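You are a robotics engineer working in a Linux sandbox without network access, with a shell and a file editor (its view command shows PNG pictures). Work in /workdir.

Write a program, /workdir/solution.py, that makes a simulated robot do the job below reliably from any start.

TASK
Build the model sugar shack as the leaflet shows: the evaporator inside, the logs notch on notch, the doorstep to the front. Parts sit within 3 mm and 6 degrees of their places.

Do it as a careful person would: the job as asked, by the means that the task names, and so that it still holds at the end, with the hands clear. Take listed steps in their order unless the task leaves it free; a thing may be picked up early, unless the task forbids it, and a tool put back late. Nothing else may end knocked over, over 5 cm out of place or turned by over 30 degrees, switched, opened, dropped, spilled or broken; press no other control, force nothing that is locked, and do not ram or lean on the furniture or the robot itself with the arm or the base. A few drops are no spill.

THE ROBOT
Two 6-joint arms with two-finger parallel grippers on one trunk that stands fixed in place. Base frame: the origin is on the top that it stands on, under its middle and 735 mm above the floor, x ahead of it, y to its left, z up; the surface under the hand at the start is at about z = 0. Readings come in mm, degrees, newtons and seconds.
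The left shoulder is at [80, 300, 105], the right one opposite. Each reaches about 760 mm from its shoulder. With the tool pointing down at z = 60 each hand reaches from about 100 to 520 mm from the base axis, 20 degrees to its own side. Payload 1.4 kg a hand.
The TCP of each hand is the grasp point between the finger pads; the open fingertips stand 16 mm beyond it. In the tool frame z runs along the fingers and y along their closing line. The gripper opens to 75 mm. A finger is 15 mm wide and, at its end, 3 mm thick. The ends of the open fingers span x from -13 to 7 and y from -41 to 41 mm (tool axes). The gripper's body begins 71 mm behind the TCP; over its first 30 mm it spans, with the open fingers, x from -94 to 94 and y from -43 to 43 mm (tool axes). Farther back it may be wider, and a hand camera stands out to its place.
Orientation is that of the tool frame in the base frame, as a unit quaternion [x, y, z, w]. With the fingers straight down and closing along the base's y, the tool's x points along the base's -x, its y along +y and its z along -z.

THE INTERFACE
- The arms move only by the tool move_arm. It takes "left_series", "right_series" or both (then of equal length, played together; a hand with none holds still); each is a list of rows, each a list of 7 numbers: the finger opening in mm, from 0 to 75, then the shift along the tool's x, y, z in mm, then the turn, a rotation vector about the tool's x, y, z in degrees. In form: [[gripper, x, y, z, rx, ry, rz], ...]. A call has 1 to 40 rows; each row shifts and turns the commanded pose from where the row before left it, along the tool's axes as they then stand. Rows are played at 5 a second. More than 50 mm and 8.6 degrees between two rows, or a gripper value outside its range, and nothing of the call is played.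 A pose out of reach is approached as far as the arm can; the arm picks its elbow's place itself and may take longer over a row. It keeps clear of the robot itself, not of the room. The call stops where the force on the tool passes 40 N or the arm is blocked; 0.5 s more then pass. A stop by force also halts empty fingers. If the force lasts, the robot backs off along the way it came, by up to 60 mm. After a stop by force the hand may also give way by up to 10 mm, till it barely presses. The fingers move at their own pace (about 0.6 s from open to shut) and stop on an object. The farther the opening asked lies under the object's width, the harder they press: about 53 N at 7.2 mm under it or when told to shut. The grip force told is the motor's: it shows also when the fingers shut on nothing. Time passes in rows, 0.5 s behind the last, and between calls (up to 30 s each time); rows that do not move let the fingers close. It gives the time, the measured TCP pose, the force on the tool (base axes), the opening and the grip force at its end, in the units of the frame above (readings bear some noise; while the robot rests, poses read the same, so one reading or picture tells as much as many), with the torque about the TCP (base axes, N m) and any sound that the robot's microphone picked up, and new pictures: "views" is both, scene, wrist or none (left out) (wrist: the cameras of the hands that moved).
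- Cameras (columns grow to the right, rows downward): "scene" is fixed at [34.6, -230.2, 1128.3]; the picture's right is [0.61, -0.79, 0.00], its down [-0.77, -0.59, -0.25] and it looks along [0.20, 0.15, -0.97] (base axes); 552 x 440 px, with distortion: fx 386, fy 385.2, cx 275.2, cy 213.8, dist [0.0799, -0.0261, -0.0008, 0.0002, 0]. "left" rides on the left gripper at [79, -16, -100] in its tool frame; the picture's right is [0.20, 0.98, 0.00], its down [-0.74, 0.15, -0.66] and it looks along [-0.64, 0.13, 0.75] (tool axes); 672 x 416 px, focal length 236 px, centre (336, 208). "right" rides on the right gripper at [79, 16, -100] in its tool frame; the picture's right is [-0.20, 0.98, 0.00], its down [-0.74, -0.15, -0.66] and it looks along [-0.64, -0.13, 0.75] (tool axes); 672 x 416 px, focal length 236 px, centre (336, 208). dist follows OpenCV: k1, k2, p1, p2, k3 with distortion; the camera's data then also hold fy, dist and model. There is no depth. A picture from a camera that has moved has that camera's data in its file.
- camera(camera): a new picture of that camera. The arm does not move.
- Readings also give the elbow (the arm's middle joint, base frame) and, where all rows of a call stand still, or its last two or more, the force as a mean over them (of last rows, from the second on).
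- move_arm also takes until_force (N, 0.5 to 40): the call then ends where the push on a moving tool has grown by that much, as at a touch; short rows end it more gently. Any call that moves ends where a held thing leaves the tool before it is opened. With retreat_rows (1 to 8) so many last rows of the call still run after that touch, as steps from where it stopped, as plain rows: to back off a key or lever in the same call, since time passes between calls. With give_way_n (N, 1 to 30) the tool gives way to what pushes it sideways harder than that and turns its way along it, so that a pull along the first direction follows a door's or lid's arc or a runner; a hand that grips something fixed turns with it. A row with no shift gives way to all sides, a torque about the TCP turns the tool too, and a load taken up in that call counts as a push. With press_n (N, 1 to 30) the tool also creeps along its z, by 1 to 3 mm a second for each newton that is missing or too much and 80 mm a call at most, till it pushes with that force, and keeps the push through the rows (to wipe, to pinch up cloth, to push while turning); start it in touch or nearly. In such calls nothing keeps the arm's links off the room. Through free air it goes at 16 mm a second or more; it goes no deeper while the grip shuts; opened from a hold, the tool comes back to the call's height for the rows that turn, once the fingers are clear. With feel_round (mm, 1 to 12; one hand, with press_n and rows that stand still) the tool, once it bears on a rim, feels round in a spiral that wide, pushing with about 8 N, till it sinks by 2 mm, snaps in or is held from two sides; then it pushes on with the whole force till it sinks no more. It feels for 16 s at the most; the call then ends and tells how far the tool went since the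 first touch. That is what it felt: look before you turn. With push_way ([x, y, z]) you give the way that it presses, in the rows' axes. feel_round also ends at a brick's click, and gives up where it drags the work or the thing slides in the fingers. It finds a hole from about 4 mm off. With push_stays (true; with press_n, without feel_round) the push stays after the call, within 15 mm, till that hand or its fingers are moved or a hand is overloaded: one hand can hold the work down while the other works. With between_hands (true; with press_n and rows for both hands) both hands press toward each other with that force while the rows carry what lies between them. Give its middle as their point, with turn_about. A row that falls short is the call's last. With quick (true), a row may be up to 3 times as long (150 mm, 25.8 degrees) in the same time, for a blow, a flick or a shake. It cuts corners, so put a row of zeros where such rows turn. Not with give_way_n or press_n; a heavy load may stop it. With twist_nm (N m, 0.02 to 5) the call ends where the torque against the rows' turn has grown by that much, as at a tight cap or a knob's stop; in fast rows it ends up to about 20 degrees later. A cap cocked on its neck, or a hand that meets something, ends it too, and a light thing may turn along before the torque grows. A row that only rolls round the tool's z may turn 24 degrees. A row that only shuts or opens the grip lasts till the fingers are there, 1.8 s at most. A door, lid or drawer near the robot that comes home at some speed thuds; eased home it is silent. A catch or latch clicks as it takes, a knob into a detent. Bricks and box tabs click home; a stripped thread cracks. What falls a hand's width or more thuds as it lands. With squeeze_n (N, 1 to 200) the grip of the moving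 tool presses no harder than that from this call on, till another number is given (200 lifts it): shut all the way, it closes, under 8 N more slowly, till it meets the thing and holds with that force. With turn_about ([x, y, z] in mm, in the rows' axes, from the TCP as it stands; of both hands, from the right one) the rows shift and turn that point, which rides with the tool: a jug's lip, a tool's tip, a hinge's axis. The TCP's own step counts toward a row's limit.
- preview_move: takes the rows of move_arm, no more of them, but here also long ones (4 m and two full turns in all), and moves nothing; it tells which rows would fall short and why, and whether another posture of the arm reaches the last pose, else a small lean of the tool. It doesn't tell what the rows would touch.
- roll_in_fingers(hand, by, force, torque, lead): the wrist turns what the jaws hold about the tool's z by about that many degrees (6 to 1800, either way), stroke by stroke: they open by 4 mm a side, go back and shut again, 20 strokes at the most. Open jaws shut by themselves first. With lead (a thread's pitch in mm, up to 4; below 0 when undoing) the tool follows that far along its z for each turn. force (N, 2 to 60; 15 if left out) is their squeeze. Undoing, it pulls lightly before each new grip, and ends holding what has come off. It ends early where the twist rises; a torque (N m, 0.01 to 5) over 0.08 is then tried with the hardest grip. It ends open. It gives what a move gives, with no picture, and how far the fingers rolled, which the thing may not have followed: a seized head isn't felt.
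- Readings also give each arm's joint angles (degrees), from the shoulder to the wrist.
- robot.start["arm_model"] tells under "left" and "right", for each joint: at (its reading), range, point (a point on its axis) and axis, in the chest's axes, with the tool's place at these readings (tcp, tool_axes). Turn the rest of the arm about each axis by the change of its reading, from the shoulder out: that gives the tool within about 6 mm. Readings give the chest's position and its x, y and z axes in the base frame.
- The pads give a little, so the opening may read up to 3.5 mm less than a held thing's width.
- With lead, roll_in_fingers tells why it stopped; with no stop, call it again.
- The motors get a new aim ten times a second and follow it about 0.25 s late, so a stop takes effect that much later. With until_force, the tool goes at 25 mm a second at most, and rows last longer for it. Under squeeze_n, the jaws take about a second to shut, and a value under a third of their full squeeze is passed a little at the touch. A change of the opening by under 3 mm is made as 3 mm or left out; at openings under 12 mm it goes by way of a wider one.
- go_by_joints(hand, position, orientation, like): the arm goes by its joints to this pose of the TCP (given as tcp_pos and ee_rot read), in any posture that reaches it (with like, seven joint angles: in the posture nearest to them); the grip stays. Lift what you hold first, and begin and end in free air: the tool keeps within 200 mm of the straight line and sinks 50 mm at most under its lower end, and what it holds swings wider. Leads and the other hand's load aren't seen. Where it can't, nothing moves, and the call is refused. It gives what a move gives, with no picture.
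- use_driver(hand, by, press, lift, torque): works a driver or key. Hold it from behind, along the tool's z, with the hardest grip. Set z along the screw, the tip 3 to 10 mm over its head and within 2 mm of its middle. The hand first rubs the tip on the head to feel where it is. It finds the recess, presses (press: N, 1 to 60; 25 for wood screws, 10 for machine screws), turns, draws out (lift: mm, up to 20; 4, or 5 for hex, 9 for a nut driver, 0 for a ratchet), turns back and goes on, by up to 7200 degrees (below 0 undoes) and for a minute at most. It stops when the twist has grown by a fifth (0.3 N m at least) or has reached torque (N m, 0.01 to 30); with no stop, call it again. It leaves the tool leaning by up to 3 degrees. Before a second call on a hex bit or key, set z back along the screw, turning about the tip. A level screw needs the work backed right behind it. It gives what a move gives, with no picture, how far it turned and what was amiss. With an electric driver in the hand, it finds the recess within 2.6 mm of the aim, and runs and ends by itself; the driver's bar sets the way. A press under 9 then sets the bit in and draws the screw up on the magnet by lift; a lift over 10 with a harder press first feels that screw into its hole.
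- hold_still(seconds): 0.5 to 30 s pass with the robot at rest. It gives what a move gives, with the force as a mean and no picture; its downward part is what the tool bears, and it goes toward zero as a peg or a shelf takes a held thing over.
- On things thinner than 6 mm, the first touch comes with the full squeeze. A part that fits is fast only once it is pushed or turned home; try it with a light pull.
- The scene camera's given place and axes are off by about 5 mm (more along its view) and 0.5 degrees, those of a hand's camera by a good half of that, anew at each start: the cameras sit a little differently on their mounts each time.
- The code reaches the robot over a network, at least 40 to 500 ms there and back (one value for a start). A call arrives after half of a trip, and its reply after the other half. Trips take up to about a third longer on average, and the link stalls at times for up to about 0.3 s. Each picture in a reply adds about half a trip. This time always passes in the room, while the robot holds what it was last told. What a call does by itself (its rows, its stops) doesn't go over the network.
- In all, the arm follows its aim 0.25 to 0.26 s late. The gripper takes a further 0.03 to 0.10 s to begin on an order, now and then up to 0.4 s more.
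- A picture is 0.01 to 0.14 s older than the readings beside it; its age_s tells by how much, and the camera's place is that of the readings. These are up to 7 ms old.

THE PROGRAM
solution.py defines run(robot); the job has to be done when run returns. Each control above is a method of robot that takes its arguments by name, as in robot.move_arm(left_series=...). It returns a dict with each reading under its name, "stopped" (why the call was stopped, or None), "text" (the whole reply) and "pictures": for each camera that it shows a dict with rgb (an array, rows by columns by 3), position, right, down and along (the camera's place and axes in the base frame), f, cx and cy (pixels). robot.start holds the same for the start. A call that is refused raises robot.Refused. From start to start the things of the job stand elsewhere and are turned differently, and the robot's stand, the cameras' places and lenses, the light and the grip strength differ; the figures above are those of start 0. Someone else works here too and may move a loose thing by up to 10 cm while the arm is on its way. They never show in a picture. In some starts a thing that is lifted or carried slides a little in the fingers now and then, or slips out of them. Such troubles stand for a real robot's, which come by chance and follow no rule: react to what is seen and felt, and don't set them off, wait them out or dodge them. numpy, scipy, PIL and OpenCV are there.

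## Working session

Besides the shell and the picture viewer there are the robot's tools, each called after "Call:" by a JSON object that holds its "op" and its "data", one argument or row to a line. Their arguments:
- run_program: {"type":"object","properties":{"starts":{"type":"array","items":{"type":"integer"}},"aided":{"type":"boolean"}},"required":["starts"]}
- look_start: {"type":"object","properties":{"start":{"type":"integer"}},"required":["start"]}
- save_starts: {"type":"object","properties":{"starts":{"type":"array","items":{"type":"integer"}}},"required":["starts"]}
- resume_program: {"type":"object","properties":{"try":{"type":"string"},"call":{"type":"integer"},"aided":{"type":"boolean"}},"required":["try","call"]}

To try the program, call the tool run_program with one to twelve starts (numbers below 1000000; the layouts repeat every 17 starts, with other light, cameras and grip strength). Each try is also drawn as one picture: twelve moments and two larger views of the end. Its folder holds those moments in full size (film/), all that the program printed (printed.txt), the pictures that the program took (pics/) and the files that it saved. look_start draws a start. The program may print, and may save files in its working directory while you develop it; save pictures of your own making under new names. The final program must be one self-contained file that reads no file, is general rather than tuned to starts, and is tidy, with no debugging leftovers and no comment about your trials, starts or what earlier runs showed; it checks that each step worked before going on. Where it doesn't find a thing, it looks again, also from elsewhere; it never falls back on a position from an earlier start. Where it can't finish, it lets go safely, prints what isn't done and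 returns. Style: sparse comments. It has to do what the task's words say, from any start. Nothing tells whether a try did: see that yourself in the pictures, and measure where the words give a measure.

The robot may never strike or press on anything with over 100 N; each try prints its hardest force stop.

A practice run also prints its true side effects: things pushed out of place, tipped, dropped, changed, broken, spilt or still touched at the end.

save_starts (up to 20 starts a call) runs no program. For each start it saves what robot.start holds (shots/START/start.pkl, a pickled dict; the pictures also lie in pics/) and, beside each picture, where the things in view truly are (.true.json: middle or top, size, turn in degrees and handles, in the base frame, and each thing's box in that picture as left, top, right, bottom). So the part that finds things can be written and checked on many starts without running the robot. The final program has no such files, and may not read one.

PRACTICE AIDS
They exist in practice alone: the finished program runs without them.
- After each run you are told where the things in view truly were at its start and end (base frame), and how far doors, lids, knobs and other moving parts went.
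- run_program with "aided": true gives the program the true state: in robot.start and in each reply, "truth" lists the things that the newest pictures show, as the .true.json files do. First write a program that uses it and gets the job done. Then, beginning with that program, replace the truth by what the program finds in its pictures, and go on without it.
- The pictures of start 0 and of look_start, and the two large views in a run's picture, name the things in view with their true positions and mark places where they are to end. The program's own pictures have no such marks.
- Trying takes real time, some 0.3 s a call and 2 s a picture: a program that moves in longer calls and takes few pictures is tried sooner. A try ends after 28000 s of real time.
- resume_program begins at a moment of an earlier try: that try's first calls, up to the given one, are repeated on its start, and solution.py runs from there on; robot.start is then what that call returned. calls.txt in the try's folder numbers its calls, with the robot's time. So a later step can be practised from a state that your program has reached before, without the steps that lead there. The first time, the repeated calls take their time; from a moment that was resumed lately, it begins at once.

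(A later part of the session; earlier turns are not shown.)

```bash
cd /workdir && cat src/g_scene.py
```

```text
# ---------------------------------------------------------------- what is where

def level_axes(T):
    """The table's axes, in the frame T."""
    return pose(axes=T[:3, :3].T)


def on_table(T, mm, degrees):
    """Covariance of a pose that is only free to slide and turn on the table."""
    return spread((mm, mm, .15), (.2, .2, degrees), level_axes(T))


def overlap(kind, T, other, U):
    near = np.linalg.norm(T[:3, 3] - U[:3, 3]) < kind.shape.size + other.shape.size
    return near and min(a.hull.distance(carry(V, b.middle + .7 * (b.skin[::3] - b.middle))).min()
                        for a, b, V in ((kind, other, inv(T) @ U), (other, kind, inv(U) @ T))) < -1


class Thing(Frame):
    """A part that has been seen: on the table, in a hand or on the base."""

    def __init__(self, belief, kind):
        super().__init__(belief, None, SAME, WANDER)
        self.kind, self.evidence, self.closest, self.doubted, self.seen_in = kind, 0, 0, False, None
        self.seat, self.in_hand, self.perched = None, None, False
        self.disturb()

    def lay(self, T, mm=50, degrees=20, perched=False):
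        """Have it lie at about T: on the table, or perched on other things."""
        self.parent, self.local, self.perched = None, T if perched else self.kind.laid(T), perched
        self.loosen(on_table(self.local, mm, degrees) + perched * spread(2.5, 2.5), 0)
        self.disturb()

    def credit(self, view, fit):
        self.evidence = min(max(self.evidence, 0) + min(.8 * fit.share + fit.count / 200, 2), 5)
        self.closest, self.doubted, self.seen_in = max(self.closest, fit.area), False, view

    def disturb(self):
        self.roll_odds, self.disturbed = 2.5 * (ROLLS == 0), True

    def roll_chances(self):
        chances = np.exp(self.roll_odds - self.roll_odds.max())
        return chances / chances.sum()

    def roll_unsure(self):
        near = abs((ROLLS - roll_of(self.local) + 90) % 180 - 90) < 12
        return self.kind.notch and self.disturbed and self.roll_chances() @ near < .93

    def weigh_roll(self, odds):
        """Take in evidence of how a log has rolled; returns the turn to the likeliest roll."""
        self.roll_odds = self.roll_odds + odds
        change = turn(X, ROLLS[self.roll_odds.argmax()] - roll_of(self.local))
        self.local = self.local @ change
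        self.belief.renew(self, adjoint(inv(change)) @ np.eye(len(self.belief.P))[self.slot], 0)
        return change


class Scene:
    def __init__(self, robot):
        self.robot, self.belief, self.rng = robot, Belief(), np.random.default_rng(1)
        self.arms = [Arm(robot, side, self.belief) for side in ('left', 'right')]
        self.overhead = Frame(self.belief, None, camera_pose(robot.start['pictures']['scene']), spread((5, 5, 8), .6))
        self.things, self.table_colours, self.outlines = [], {}, {}
        self.upset, self.under_way = set(), False

    def all_of(self, kind):
        return sorted((thing for thing in self.things if thing.kind is kind), key=lambda thing: -thing.evidence)

    def loose(self, kind):
        return [thing for thing in self.all_of(kind) if thing.parent is None]

    def missing(self):
        return [kind for kind in KINDS
                if sum(thing.evidence >= 2 and not thing.doubted for thing in self.all_of(kind)) < kind.count]

    def group(self, thing):
        """The thing and what is built on it."""
        return [thing] + [other for other in self.things if other.parent is thing]

    def house(self, kind):
        return [thing for thing in self.loose(kind) if len(self.group(thing)) > 1]

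    def parts(self, thing):
        return [(member.kind, SAME if member is thing else member.local) for member in self.group(thing)]

    def forget(self, thing):
        if len(self.group(thing)) == 1:
            self.things.remove(thing)
            self.belief.remove(thing)

    def bodies(self, but=()):
        return [(thing.kind.shape, thing.placed()) for thing in self.things if thing not in but]

    def in_the_way(self, kind, T, but=()):
        return [thing for thing in self.things if thing not in but and overlap(kind, T, thing.kind, thing.placed())]

    def view(self, picture, camera):
        view = View(picture, camera, *self.table_colours.get(camera, ()))
        self.table_colours[camera] = [view.table_colour]
        return view

    def hand_outline(self, arm):
        width = round(arm.held_width if arm.held else arm.width)
        if width not in self.outlines:
            self.outlines[width] = finger_outline(width)
        return [(shape, inv(arm.camera.local)) for shape in self.outlines[width]]

    def hiders(self, view, but=()):
        """All else that may be in a picture, in its camera's frame."""
        bodies, own = [(STAND, SAME)] + self.bodies(but), []
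        for arm in self.arms:
            if arm.camera is view.camera:
                bodies += arm.link_bodies(LINKS[:1])
                own = self.hand_outline(arm)
            else:
                bodies += arm.link_bodies(LINKS) + arm.hand_bodies()
        back = inv(view.camera.placed())
        return own + [(shape, back @ T) for shape, T in bodies]

    def calibrate(self, arm, picture):
        """Learn from the fingers how the camera sits on the hand."""
        (fingers, T), roots = self.hand_outline(arm)
        view = self.view(picture, arm.camera)
        fit = view.fit([(fingers, SAME)], T, self.belief.doubt(arm.tool.seen_from(arm.camera)[1]), [roots], 3)
        if fit and fit.match > .4:
            self.absorb(view, arm.tool, fit, spread(.15, .08))

    def absorb(self, view, frame, fit, noise):
        """Take a fit in as a measurement; False if it is too far from what is believed."""
        T, J = frame.seen_from(view.camera)
        softer = np.linalg.inv(np.eye(6) + fit.information @ noise)
        pull = softer @ (fit.pull + fit.information @ pose_twist(inv(T) @ fit.frame))
        information = softer @ fit.information + 1e-9 * np.eye(6)
        surprise = pull @ np.linalg.solve(information + information @ self.belief.doubt(J) @ information, pull)
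        if surprise < 70:
            self.belief.update(J, information, pull)
        return surprise < 70

    def learn(self, view, thing, fit):
        points = fit.edges['points']
        depth, span = np.median(points[:, 2]), np.linalg.norm(points.std(0)) * 3 + 5
        rough = thing.kind is LEAFLET or thing.evidence < 1 and (fit.match < SURE or fit.share < .5)
        pixel = depth / view.focal[0] * (6 if rough else 1)
        noise = spread(np.array([.25, .25, .25 + .5 * depth / span]) * pixel, np.degrees(.5 * pixel / span),
                       inv(fit.frame) @ pose(points.mean(0)))
        if self.absorb(view, thing, fit, noise):
            return True
        thing.loosen(on_table(thing.placed(), 3, 3))
        return self.absorb(view, thing, fit, noise)

    def confirm(self, view, thing, fit):
        if self.learn(view, thing, fit):
            thing.credit(view, fit)

    def match(self, view, thing, extra=spread(.5, .4)):
        """Fit a thing to the picture from where it is believed to be."""
        T, J = thing.seen_from(view.camera)
        return view.match(self.parts(thing), T, self.belief.doubt(J) + extra, self.hiders(view, self.group(thing)))

    def rematch(self, view, parts, T, hiders, extra=0):
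        """The best fit of something on the table from a rough pose, or from one that looks nearly the same."""
        kind, camera = parts[0][0], view.camera.placed()

        def loosely(T):
            doubt = self.belief.doubt(adjoint(inv(T)) @ view.camera.jacobian()) + extra
            return view.match(parts, T, doubt + on_table(camera @ T, 3 + kind.shape.size / 40, 8), hiders)

        fit = loosely(T)
        if fit is None or fit.match < .6 or fit.match > .97 and kind.count > 1:
            return fit
        others = [loosely(fit.frame @ change) for change in kind.lookalikes]
        return max([fit] + [other for other in others if other and other.score > 1.02 * fit.score
                            and other.count > .8 * fit.count], key=lambda fit: fit.score)

    def match_perched(self, view, kind, T, hiders):
        """Fit a log that seems to lie on the table at T as resting on the things under it, if there are any."""
        camera, things = view.camera.placed(), Obstacles(self.bodies())
        along, heights, lift = np.linspace(-1, 1, 40) * (kind.notch + 20), np.arange(40), 13
        sight = (camera - T)[:3, 3] / (camera - T)[2, 3]
        for _ in range(2):
            axis = carry(T, along[:, None] * X) + lift * sight
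            columns = (axis * (1, 1, 0))[:, None] + heights[:, None] * Z
            tops = ((things.clearance(columns.reshape(-1, 1, 3), 0, 1, table=False) < 1).reshape(40, -1) * heights).max(1)
            slopes = (tops[20:] - tops[:20, None]) / (along[20:] - along[:20, None])
            lifts = tops[20:] - slopes * along[20:]
            lift, slope = lifts.max(), slopes.flat[lifts.argmax()]
        T = pose(T[:3, 3] + lift * sight) @ aligned(T[:3, 0], T[:3, 0] + slope * Z) @ pose(axes=T[:3, :3])
        return self.rematch(view, [(kind, SAME)], inv(camera) @ T, hiders, spread(2, 2)) if lift > 4 else None

    def rolled(self, view, thing, fit):
        """Judge how far a log has rolled, and fit it again if that is news."""
        hiders = self.hiders(view, [thing])
        change = thing.weigh_roll(view.roll_odds(thing.kind, fit.frame, hiders))
        if gap(SAME, change)[1] < 3:
            return fit
        T = fit.frame @ change
        return view.match(self.parts(thing), T, self.belief.doubt(thing.seen_from(view.camera)[1]), hiders) or fit

    def measure_house(self, view, base, whole):
        """Measure the base and each part on it by itself, starting from the fit of the whole."""
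        group = self.group(base)
        bodies, hiders = [(kind.shape, whole.frame @ T) for kind, T in self.parts(base)], self.hiders(view, group)
        for i, thing in enumerate(group):
            prior = self.belief.doubt(thing.seen_from(base)[1]) + spread(.5, .3)
            others = view.near([bodies[i]], bodies[:i] + bodies[i + 1:] + hiders)
            fit = view.fit([(thing.kind.shape, SAME)], bodies[i][1], prior, others, 3)
            if fit and fit.match > .72 and fit.count > 20 and self.learn(view, thing, fit):
                thing.seen_in, thing.doubted = view, False
        base.credit(view, whole)

    def track(self, view, thing, closely):
        """Follow a known thing in a picture, and come to doubt it if it is not there."""
        fit, group, kind = self.match(view, thing), self.group(thing), thing.kind
        if fit is None:
            return None
        if len(group) > 1 and fit.match > .66:
            return self.measure_house(view, thing, fit)
        if fit.share > .4 and (closely or fit.match < SURE):
            other = self.rematch(view, self.parts(thing), fit.frame, self.hiders(view, group))
            margin = 1.03 if fit.area > .5 * thing.closest else 1.25
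            if (other and other.match > LIKELY - .1 * bool(kind.notch) and other.score > margin * fit.score
                    and other.count > .8 * fit.count):
                T, (distance, angle) = view.camera.placed() @ other.frame, gap(other.frame, fit.frame)
                if distance + kind.shape.size / 100 * angle > 2 and not self.in_the_way(kind, T, group):
                    thing.lay(T, perched=thing.perched)
                    fit = other
        if kind.notch and fit.match > .62:
            fit = self.rolled(view, thing, fit)
        if fit.match > LIKELY:
            self.confirm(view, thing, fit)
        elif fit.share > .5 and fit.area > 120 and fit.match < .65:
            thing.evidence -= 1 if fit.colour > -.3 else 2.5
            thing.doubted = True
        return fit

    def sightings(self, view, kind, hiders):
        """Good fits of a kind in what the hiders leave of the picture, and whether it is perched in them."""
        uncovered, back = 1 - cv2.dilate(view.covered(hiders), np.ones((3, 3))), inv(view.camera.placed())
        parts = self.parts(*self.house(kind)) if self.house(kind) else [(kind, SAME)]
        for rest in kind.rests if kind in self.upset or kind.notch and self.under_way else kind.rests[:1]:
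            free = uncovered.copy()
            for T in view.guesses(kind, rest, free, self.rng):
                fit = flat = self.rematch(view, parts, back @ T, hiders)
                if kind.notch and kind in self.upset:
                    fit = self.match_perched(view, kind, T, hiders)
                    fit = fit if fit and (not flat or fit.merit > flat.merit) else flat
                if fit and fit.match > LIKELY - .06 * (len(parts) > 1) and fit.count > (25 if fit.share > .5 else 150):
                    free[view.covered([(kind.shape, fit.frame)]) > 0] = 0
                    yield kind, fit, fit is not flat

    def discover(self, view, kinds, shaky):
        """Look for things in what the sure ones leave of the picture. Shaky ones yield to what fits better."""
        camera, hiders = view.camera.placed(), self.hiders(view, [part for thing in shaky for part in self.group(thing)])
        found = [sighting for kind in kinds for sighting in self.sightings(view, kind, hiders)]
        for kind, fit, perched in sorted(found, key=lambda sighting: -sighting[1].merit):
            T, house = camera @ fit.frame if perched else kind.laid(camera @ fit.frame), self.house(kind)
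            rivals = house + self.in_the_way(kind, T, self.group(*house) if house else ())
            if all(thing in shaky and shaky[thing].merit + .04 * fit.count < fit.merit for thing in rivals):
                thing = next((rival for rival in rivals if rival.kind is kind), None) or Thing(self.belief, kind)
                for rival in set(rivals) - {thing}:
                    self.forget(rival)
                self.things += [thing] * (thing not in self.things)
                shaky.pop(thing, None)
                thing.lay(T, perched=perched)
                self.confirm(view, thing, fit)
                if kind.notch:
                    self.rolled(view, thing, fit)

    def observe(self, picture, camera, kinds=(), focus=()):
        """Follow the known things in a picture, and look for new ones of the given kinds and for those amiss."""
        view, shaky = self.view(picture, camera), {}
        for kind in KINDS:
            for thing in self.loose(kind):
                fit = self.track(view, thing, thing in focus or bool(kinds) and kind.count == 1)
                if fit and fit.match < SURE and fit.share > .5:
                    shaky[thing] = fit
        kinds = [kind for kind in KINDS if kind in kinds or any(thing.doubted for thing in self.loose(kind))]
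        if kinds:
            self.discover(view, kinds, shaky)
        for thing in list(self.things):
            if thing.evidence < 0 or thing.doubted and thing.kind not in self.missing():
                self.forget(thing)
        return view

    def drop_surplus(self):
        for kind in set(KINDS) - set(self.missing()):
            self.upset.discard(kind)
            for thing in self.all_of(kind)[kind.count:]:
                if thing.evidence < 2:
                    self.forget(thing)

    def start_work(self):
        """What has been found so far lies as it was laid out."""
        self.under_way = True
        for thing in self.things:
            thing.roll_odds, thing.disturbed = thing.roll_odds + 3 * (ROLLS == 0), False

    def disturb_around(self, place):
        for thing in self.things:
            if thing.parent is None and np.linalg.norm(thing.local[:2, 3] - place[:2]) < 170:
                thing.disturb()

    def hold(self, arm, thing, grip):
        """The pads have closed on a thing, which has come to lie flat between them."""
        axes, play = inv(grip.grasp), .25 + (grip.span - grip.width) / 5
        thing.local = thing.local @ grip.pick @ axes
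        thing.attach(arm.tool, spread((play, 3, play), (3, play, 3), grip.grasp))
        thing.constrain(arm.tool, axes, spread((50, .25, 50), (.4, 90, .4), grip.grasp))
        arm.held, arm.held_width, thing.in_hand = thing, grip.width, None

    def best_of(self, view, thing, freedoms, margin):
        """Fit a thing with ever more freedom, as long as that explains the picture clearly better."""
        best = self.match(view, thing, spread(.3, .3))
        for freedom in freedoms:
            fit = None if best and best.match > .96 else self.match(view, thing, freedom)
            if fit and (best is None or fit.score > margin * best.score and fit.count > .8 * best.count):
                best = fit
        return best

    def follow_held(self, view, arm):
        """Learn how a thing lies in the fingers, at first and whenever it has slid."""
        thing = arm.held
        slide = spread((1.5, .1, 1.5), (.15, 3, .15), inv(thing.local)) + spread((0, 0, 4), 0, level_axes(thing.placed()))
        fit = self.best_of(view, thing, [slide, 9 * slide], 1.1)
        if fit is None or fit.match < .6:
            return
        if thing.in_hand is not None:
            change = pose_twist(inv(thing.in_hand) @ fit.frame)
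            if change @ fit.information @ change < .2 * fit.count * fit.score:
                return
        if thing.in_hand is not None or gap(fit.frame, thing.seen_from(view.camera)[0])[0] > 3:
            thing.loosen(slide)
        self.learn(view, thing, fit)
        thing.in_hand = fit.frame

    def release(self, arm, frame, seat):
        thing, arm.held = arm.held, None
        if frame:
            thing.parent, thing.local, thing.seat = frame, seat, seat
            thing.loosen(spread((.8, .8, .4), (.5, .5, .8), level_axes(seat)), 0)
        else:
            thing.lay(thing.placed(), 2, 3)

    def lose(self, thing):
        """A thing has fallen, and may lie any way up."""
        self.upset.add(thing.kind)
        self.forget(thing)

    def check_seat(self, view, thing, felt):
        """Measure a part on the base; False if it lies off its seat. One that was felt to go in need not show."""
        astray = spread(3, 4, pose(thing.kind.middle))
        fit = self.best_of(view, thing, [astray, 6 * astray], 1.35)
        if fit is None or fit.match < .7:
            if not felt or fit and fit.match < .6 and fit.share > .4 and fit.colour < 0:
                self.lose(thing)
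                raise Trouble(f'the {thing.kind.name} has left its place')
            return True
        T = inv(thing.parent.seen_from(view.camera)[0]) @ fit.frame
        ends = thing.kind.middle + np.ptp(thing.kind.shape.corners, axis=0) * np.r_[np.eye(3), -np.eye(3)] * .35
        seated = np.linalg.norm(carry(T, ends) - carry(thing.seat, ends), axis=1).max() < 3.3
        if not seated:
            thing.loosen(astray)
            self.learn(view, thing, fit)
        return seated
```

```bash
cd /workdir && cat src/e_arm.py
```

```text
# ---------------------------------------------------------------- the arms

class Zone(Shape):
    """Room that the robot itself wants round its own parts. Some of it is dared when nothing else is left."""
    dared = 0

    def distance(self, points):
        return super().distance(points) + Zone.dared


FINGER_OUTLINE = [(15.1, -5.2, -.1, 2.9), (-11.3, -30.1, 1.1, 7.6), (-50, -61.9, 3, 23.7)]  # z, far x, inner, outer y
LINKS = [Shape([(lathe((38, -25), (38, length + 25), sides=8), 'white')]) for length in (264, 252, 90)]
STAND = Shape([(points, 'dark') for y in (-300, 300) for points in
               (box((22, 98), (y - 102, y + 102), (0, 5)), lathe((40, 0), (48, 70), (48, 150), sides=8) + (60, y, 0))]
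              + [(lathe((56, 0), (56, 38), (38, 75)) - 10 * X, 'dark'),
                 (np.vstack([ring(22, 60, 8) - 10 * X, ring(60, 650, 8) - 130 * X]), 'dark')])
LINK_ZONES = [Zone([(lathe((72, -50), (72, length + 60), sides=8), 'any')]) for length in (264, 252, 90)]
STAND_ZONE = Zone([(box((22, 98), (y - 102, y + 102), (0, 65)), 'any') for y in (-300, 300)]
                  + [(lathe((64, 0), (64, 42), (48, 87)) - 10 * X, 'any'),
                     (np.vstack([ring(36, 60, 8) - 10 * X, ring(70, 650, 8) - 130 * X]), 'any')])
SHOULDER_ZONE, UPPER_ARM_ZONE = (Zone([(points, 'any')]) for points in
                                 (box((-40, 50), 45, (65, 140)), box(35, 45, (-35, 290))))
JOINT_FRICTION, FRICTION_PER_LOAD = np.array([.14, .4, .44, .34, .32, .29]), np.array([0, .03, 0, 0, 0, 0])
JOINT_DROOP = np.array([0, -.06, -.07, 0, 0, 0])
JOINT_SAG = np.array([0, .04, .04, .55, 1.1, 0])
JOINT_TOLERANCE = np.array([.04, .06, .07, .09, .11, .18])
WANDER = spread(.7, .2)


class Trouble(Exception):
    """Something did not go as planned."""


def taper(sections):
    return [np.vstack(pair) for pair in zip(sections, sections[1:])]


def finger_shape(side):
    return Shape([(points, 'dark') for points in taper([box((far, 7), (0, side * thick), (z, z))[::2]
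                                                        for z, far, thick in FINGER])])


def palm_shape(side):
    stalk = np.vstack([box((-20, -8), 9, (-126, -104)), box((66, 78), (-side * 8, -side * 24), (-124, -104))])
    return Shape([(points, 'dark') for points in
                  (box((-92, 3), 48, (-84, -66)), lathe((33, -84), (33, -185), sides=8) - 44 * X,
                   box((66, 101), (0, -side * 32), (-125, -90)), stalk)])


def finger_outline(opening):
    """The fingers as their own camera sees them, and the parts of the hand behind them."""
    fingers, roots = [], [box((-60, 12), 52, (-100, -63))]
    for s in (-1, 1):
        fingers += taper([box((far, 6.4), (s * (opening / 2 + inner), s * (opening / 2 + outer)), (z, z))[::2]
                          for z, far, inner, outer in FINGER_OUTLINE])
        roots.append(box((-62, 8), (s * (opening / 2 - 1), s * (opening / 2 + 28)), (-70, -44)))
    fingers, roots = (Shape([(points, 'dark') for points in solids]) for solids in (fingers, roots))
    fingers.sharp[:] = False
    return fingers, roots


def read_pose(reply, side):
    return pose(reply[side + '_tcp_pos'], Rotation.from_quat(reply[side + '_ee_rot']).as_matrix())


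class Chain:
    """An arm's nominal kinematics, for arrays of joint angles. In its plane, a place is height + 1j * radius."""

    def __init__(self, model, chest):
        self.used = np.array([low < high for low, high in model['range']])
        at, limits, point, axis = (np.array(model[k], float)[self.used] for k in ('at', 'range', 'point', 'axis'))
        self.mirror = -np.sign(axis[0, 2])
        at, self.limits, point = self.mirrored(at), np.sort(self.mirrored(limits.T).T), point + chest
        wrist = point[5] + axis[5] * (axis[5] @ (point[4] - point[5]))
        self.foot = point[0] * (1, 1, 0)
        self.tool = np.array(model['tool_axes']) @ (np.add(model['tcp'], chest) - wrist)
        flat = (np.vstack([point[1:4], wrist]) - self.foot) @ spin(2, -at[0]) @ (1j, 0, 1)
        self.shoulder = flat[0]
        self.links = np.diff(flat) * np.exp(-1j * np.radians(np.cumsum(at[1:4])))

    def mirrored(self, q):
        """Joint readings as angles of the chain, and the other way round."""
        return q * (self.mirror, 1, 1, 1, self.mirror, self.mirror) + (0, 0, 0, 0, 90 - 90 * self.mirror, 0)

    def flat(self, q):
        links = self.links * np.exp(1j * np.radians(np.cumsum(q[..., 1:4], -1)))
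        return self.shoulder + np.cumsum(np.concatenate([0 * links[..., :1], links], -1), -1)

    def bones(self, q):
        """Places of the shoulder, the elbow and the two wrist joints."""
        flat = self.flat(q)[..., None]
        return self.foot + spin(2, -q[..., :1])[..., 0] * flat.imag + Z * flat.real

    def forward(self, q):
        T = np.tile(SAME, q.shape[:-1] + (1, 1))
        T[..., :3, :3] = (spin(2, -q[..., 0]) @ spin(1, q[..., 1:4].sum(-1)) @ spin(0, 90 - q[..., 4])
                          @ spin(2, -q[..., 5]))
        T[..., :3, 3] = self.bones(q)[..., 3, :] + T[..., :3, :3] @ self.tool
        return T

    def inverse(self, T):
        wrist = T[..., :3, 3] - T[..., :3, :3] @ self.tool - self.foot
        swing = -np.arctan2(wrist[..., 1], wrist[..., 0])
        R = spin(2, np.degrees(swing)) @ T[..., :3, :3]
        pitch = np.arctan2(R[..., 0, 2], R[..., 2, 2]) % (2 * np.pi)
        upper, fore, hand = self.links
        span = wrist[..., 2] + 1j * np.hypot(wrist[..., 0], wrist[..., 1]) - self.shoulder - hand * np.exp(1j * pitch)
        bend = (abs(span) ** 2 - abs(upper) ** 2 - abs(fore) ** 2) / (2 * abs(upper * fore))
        elbow = np.arccos(np.clip(bend, -1, 1)) - np.angle(fore / upper)
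        shoulder = np.angle(span / (upper + fore * np.exp(1j * elbow)))
        return np.degrees(np.stack([swing, shoulder, elbow, pitch - shoulder - elbow,
                                    np.arccos(np.clip(-R[..., 1, 2], -1, 1)),
                                    np.arctan2(-R[..., 1, 0], R[..., 1, 1])], -1))

    def torques(self, q):
        """Roughly what the arm's weight puts on each joint, in N m."""
        radius = self.flat(q).imag / 1000
        pitch, lean = np.radians(q[..., 1:4].sum(-1)), np.radians(90 - q[..., 4])
        hand = .46 * np.sin(pitch) * np.cos(lean)
        arm = [(radius[..., j:] - radius[..., j:j + 1]) @ (4.4, 11.8, 7.4, 14.7)[j:] + hand for j in range(3)]
        return np.stack([0 * hand, *arm, -.46 * np.cos(pitch) * np.sin(lean), 0 * hand], -1)

    def own_room(self, q, points):
        """How far each posture's points are from the shoulder and the upper arm."""
        swung = (points - self.foot) @ spin(2, -q[:, 0])
        upper = (swung - (self.shoulder.imag, 0, self.shoulder.real)) @ spin(1, q[:, 1] + np.angle(self.links[0], True))
        room = np.minimum(SHOULDER_ZONE.distance(swung.reshape(-1, 3)), UPPER_ARM_ZONE.distance(upper.reshape(-1, 3)))
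        return room.reshape(len(q), -1).min(1)

    def leeway(self, q):
        """Degrees to the nearest joint limit or awkward posture."""
        limits = np.minimum(q - self.limits[:, 0], self.limits[:, 1] - q).min(-1)
        return np.minimum.reduce([limits, q[..., 2] - 18, 70 - abs(q[..., 4] - 90), (self.flat(q)[..., 3].imag - 70) / 4])


class Arm:
    """An arm with its hand and camera. Its joints have offsets, sag and play, which are learnt from pictures."""

    def __init__(self, robot, side, belief):
        self.robot, self.side, self.sign = robot, side, 1 if side == 'left' else -1
        self.chain = Chain(robot.start['arm_model'][side], np.array(robot.start['chest position']))
        self.opening, self.held, self.held_width, self.pictures, self.shunned = 75., None, 0, 0, []
        self.parking = np.array([-70. * self.sign, -12, 62, 62, 90, 0])
        self.take(robot.start)
        self.aim, self.looked_at, self.push = self.q, self.q, np.zeros(6)
        self.foot = Frame(belief, None, SAME, spread((5, 5, 3), .6, pose(self.chain.foot)))
        self.flaws = np.r_[np.zeros(6), JOINT_SAG]
        belief.add(self, np.diag(np.r_[1, 1, 1, 1.8, 1.8, 2.5, 0, .05, .05, .2, .4, 0] ** 2))
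        self.tool = Frame(belief, self, SAME, WANDER)
        mount = inv(read_pose(robot.start, side)) @ camera_pose(robot.start['pictures'][side])
        self.camera = Frame(belief, self.tool, mount, spread((1.8, 1.8, 3), .4))
        self.palm, self.fingers = palm_shape(self.sign), [finger_shape(s) for s in (-1, 1)]
        fingers = [np.vstack([skin[skin[:, 2] > -10] for skin in [finger.skin(3, 300)]] + [finger.skin(8, 90)])
                   for finger in self.fingers]
        self.skin = np.vstack(fingers + [self.palm.skin(9, 350)])
        self.skin_side = np.repeat([-1, 1, 0], [len(fingers[0]), len(fingers[1]), len(self.skin) - len(np.vstack(fingers))])
        self.padding = np.clip(-self.skin[:, 2] / 20, 0, 3)

    def take(self, reply):
        """Joint angles from their readings, refined by the finer reading of the TCP."""
        q = self.chain.mirrored(np.array(reply[self.side + '_joint angles'])[self.chain.used])
        place = self.chain.forward(q)[:3, 3]
        J = (self.chain.forward(q + np.eye(6) / 100)[:, :3, 3] - place) * 100
        self.q = q + J @ np.linalg.solve(J.T @ J + 7 * np.eye(3), reply[self.side + '_tcp_pos'] - place)
        self.reply, self.width = reply, reply[self.side + '_opening']

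    def correct(self, error):
        self.flaws = self.flaws + error

    def bent(self, q):
        return q + self.flaws[:6] + self.flaws[6:] * self.chain.torques(q)

    def placed(self):
        return self.foot.local @ self.chain.forward(self.bent(self.q))

    def jacobian(self):
        q = self.bent(self.q)
        T = self.chain.forward(q)
        turns = np.array([pose_twist(inv(T) @ moved) for moved in self.chain.forward(q + np.eye(6) / 100)]).T * 100
        J = adjoint(inv(T)) @ self.foot.jacobian()
        J[:, self.slot] += np.c_[turns, turns * self.chain.torques(self.q)]
        return J

    def forward(self, q):
        return self.foot.local @ self.chain.forward(self.bent(q)) @ self.tool.local

    def inverse(self, T):
        q = goal = self.chain.inverse(inv(self.foot.local) @ T @ inv(self.tool.local))
        for _ in range(2):
            q = q + goal - self.bent(q)
        return q

    def wander(self):
        """What the model leaves unexplained is renewed as the joints move."""
        keep = .97 * np.exp(-np.linalg.norm(self.q - self.looked_at) / 45)
        self.tool.local = blend(SAME, self.tool.local, keep)
        self.tool.loosen(WANDER * (1 - keep ** 2), keep)
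        self.looked_at = self.q

    def link_bodies(self, shapes, q=None):
        bones = carry(self.foot.local, self.chain.bones(self.bent(self.q if q is None else q)))
        return [(shape, pose(a) @ aligned(Z, b - a)) for shape, a, b in zip(shapes, bones, bones[1:])]

    def hand_bodies(self):
        T = self.tool.placed()
        return [(self.palm, T)] + [(finger, T @ pose(s * self.width / 2 * Y)) for s, finger in zip((-1, 1), self.fingers)]

    def hand_points(self, opening):
        return self.skin + self.skin_side[:, None] * opening / 2 * Y

    def clearance(self, q, obstacles, opening, load=np.zeros((0, 3)), most=25):
        """The room that the arm, the hand and points carried by it have in each posture."""
        bones = carry(self.foot.local, self.chain.bones(self.bent(q)))
        links = np.array([np.interp(np.linspace(.5, 3, 18), range(4), k) for k in np.eye(4)]).T @ bones
        hand = carry(self.forward(q), np.vstack([self.hand_points(opening), load]))
        radii = np.r_[self.padding, np.zeros(len(load)), np.full(links.shape[1], 40)]
        return np.minimum(obstacles.clearance(np.concatenate([hand, links], 1), radii, most),
                          self.chain.own_room(q, hand[:, ::5]))

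    def check(self, reply, aim):
        """Take in the reply to a move, and make sure that the arm and its load have arrived."""
        self.take(reply)
        self.aim = aim
        distance, angle = gap(self.chain.forward(aim), self.chain.forward(self.q))
        if reply['stopped'] or distance > 35 or angle > 8:
            self.aim = self.q
            self.relax()
            raise Trouble(f"the {self.side} arm stopped: {reply['stopped'] or 'it fell short'}")
        if self.has_dropped():
            raise Trouble(f'the {self.held.kind.name} slipped out of the fingers')

    def has_dropped(self):
        return self.held and self.width < self.held_width - 5.5

    def play(self, aims, **options):
        T = self.chain.forward(np.array([self.aim] + aims))
        steps = [pose_twist(inv(A) @ B) for A, B in zip(T, T[1:])]
        rows = [[float(v) for v in (self.opening, *step[:3], *np.degrees(step[3:]))] for step in steps]
        return self.robot.move_arm(**{self.side + '_series': rows, 'views': 'none', **options})

    def send(self, aims, **options):
        """Command the joints through these angles, a row each."""
        for first in range(0, len(aims), 40):
            batch = aims[first:first + 40]
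            self.check(self.play(batch, **options), batch[-1])

    def aim_at(self, aim):
        """Give the motors exactly these angles, close to where they stand."""
        T, like = self.chain.forward(aim), np.zeros(len(self.chain.used))
        like[self.chain.used] = self.chain.mirrored(aim)
        try:
            return self.robot.go_by_joints(hand=self.side, position=T[:3, 3].tolist(), like=like.tolist(),
                                           orientation=Rotation.from_matrix(T[:3, :3]).as_quat().tolist())
        except self.robot.Refused:
            return self.play(list(np.linspace(self.aim, aim, 4)[1:]))

    def relax(self):
        aim = self.q + JOINT_DROOP
        self.take(self.aim_at(aim))
        self.aim = aim

    def travel(self, path, pace=38):
        aims = []
        for a, b in zip([self.aim] + list(path), path):
            T = self.chain.forward(np.linspace(a, b, 9))
            distance, angle = np.max([gap(A, B) for A, B in zip(T, T[1:])], 0) * 8
            aims += list(np.linspace(a, b, 2 + int(max(distance / pace, angle / 7.5, abs(b - a).max() / 9)))[1:])
        before = aims[-2] if len(aims) > 1 else self.aim
        self.send(aims[:-1] + [aims[-1] + (before - aims[-1]) * share for share in (.3, 0)])
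        self.push[:] = 0
        self.nudge(path[-1])

    def nudge(self, goal):
        """One closed-loop step of the joints toward the goal, against their friction."""
        error, before = goal - self.q, self.q
        way = np.sign(error) * (abs(error) > JOINT_TOLERANCE)
        friction = JOINT_FRICTION + FRICTION_PER_LOAD * abs(self.chain.torques(goal)) + .2 * np.minimum(abs(error), 1.3)
        self.push *= self.push * way > 0
        aim = np.clip(goal + way * friction + self.push + JOINT_DROOP, *(self.chain.limits + (.2, -.2)).T)
        self.check(self.aim_at(aim), aim)
        stuck = (self.q - before) * way < .3 * abs(error)
        self.push = np.clip(self.push + .12 * way, -.5, .5) * stuck

    def miss(self, T, thing=None):
        """How far the fingertips, or the corners of the held thing, are from where tool pose T would put them."""
        points = carry(thing.local, thing.kind.shape.corners) if thing else box(7, self.width / 2, (0, TIP))
        off = carry(self.tool.placed(), points) - carry(T, points)
        return np.linalg.norm(off * ((1, 1, .4) if thing else 1), axis=1).max()

    def above(self, T):
        """How much higher any corner of the held thing is than tool pose T would put it."""
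        corners = carry(self.held.local, self.held.kind.shape.corners)
        return (carry(self.tool.placed(), corners) - carry(T, corners))[:, 2].max()

    def settle(self, T, tolerance, tries, thing=None):
        for _ in range(tries):
            if self.miss(T, thing) > tolerance:
                self.nudge(self.inverse(T))

    def follow(self, tool, start, end):
        """Move along the poses tool(height), in steps that are the shorter the lower it is."""
        count = int(np.ceil(abs(np.log((end + 12) / (start + 12))) / .3))
        for height in np.geomspace(start + 12, end + 12, count + 1)[1:] - 12:
            self.nudge(self.inverse(tool(height)))

    def rise(self, by):
        start = self.tool.placed()
        if self.chain.leeway(self.inverse(shifted(start, by * Z))) > 1:
            self.follow(lambda height: shifted(start, height * Z), 0, by)

    def grip(self, opening):
        self.opening = float(np.clip(opening, 0, 75))
        self.send([self.aim] * 2)

    def picture(self):
        self.send([self.aim], views='wrist')
        self.wander()
        self.pictures += 1
        return self.reply['pictures'][self.side]
```

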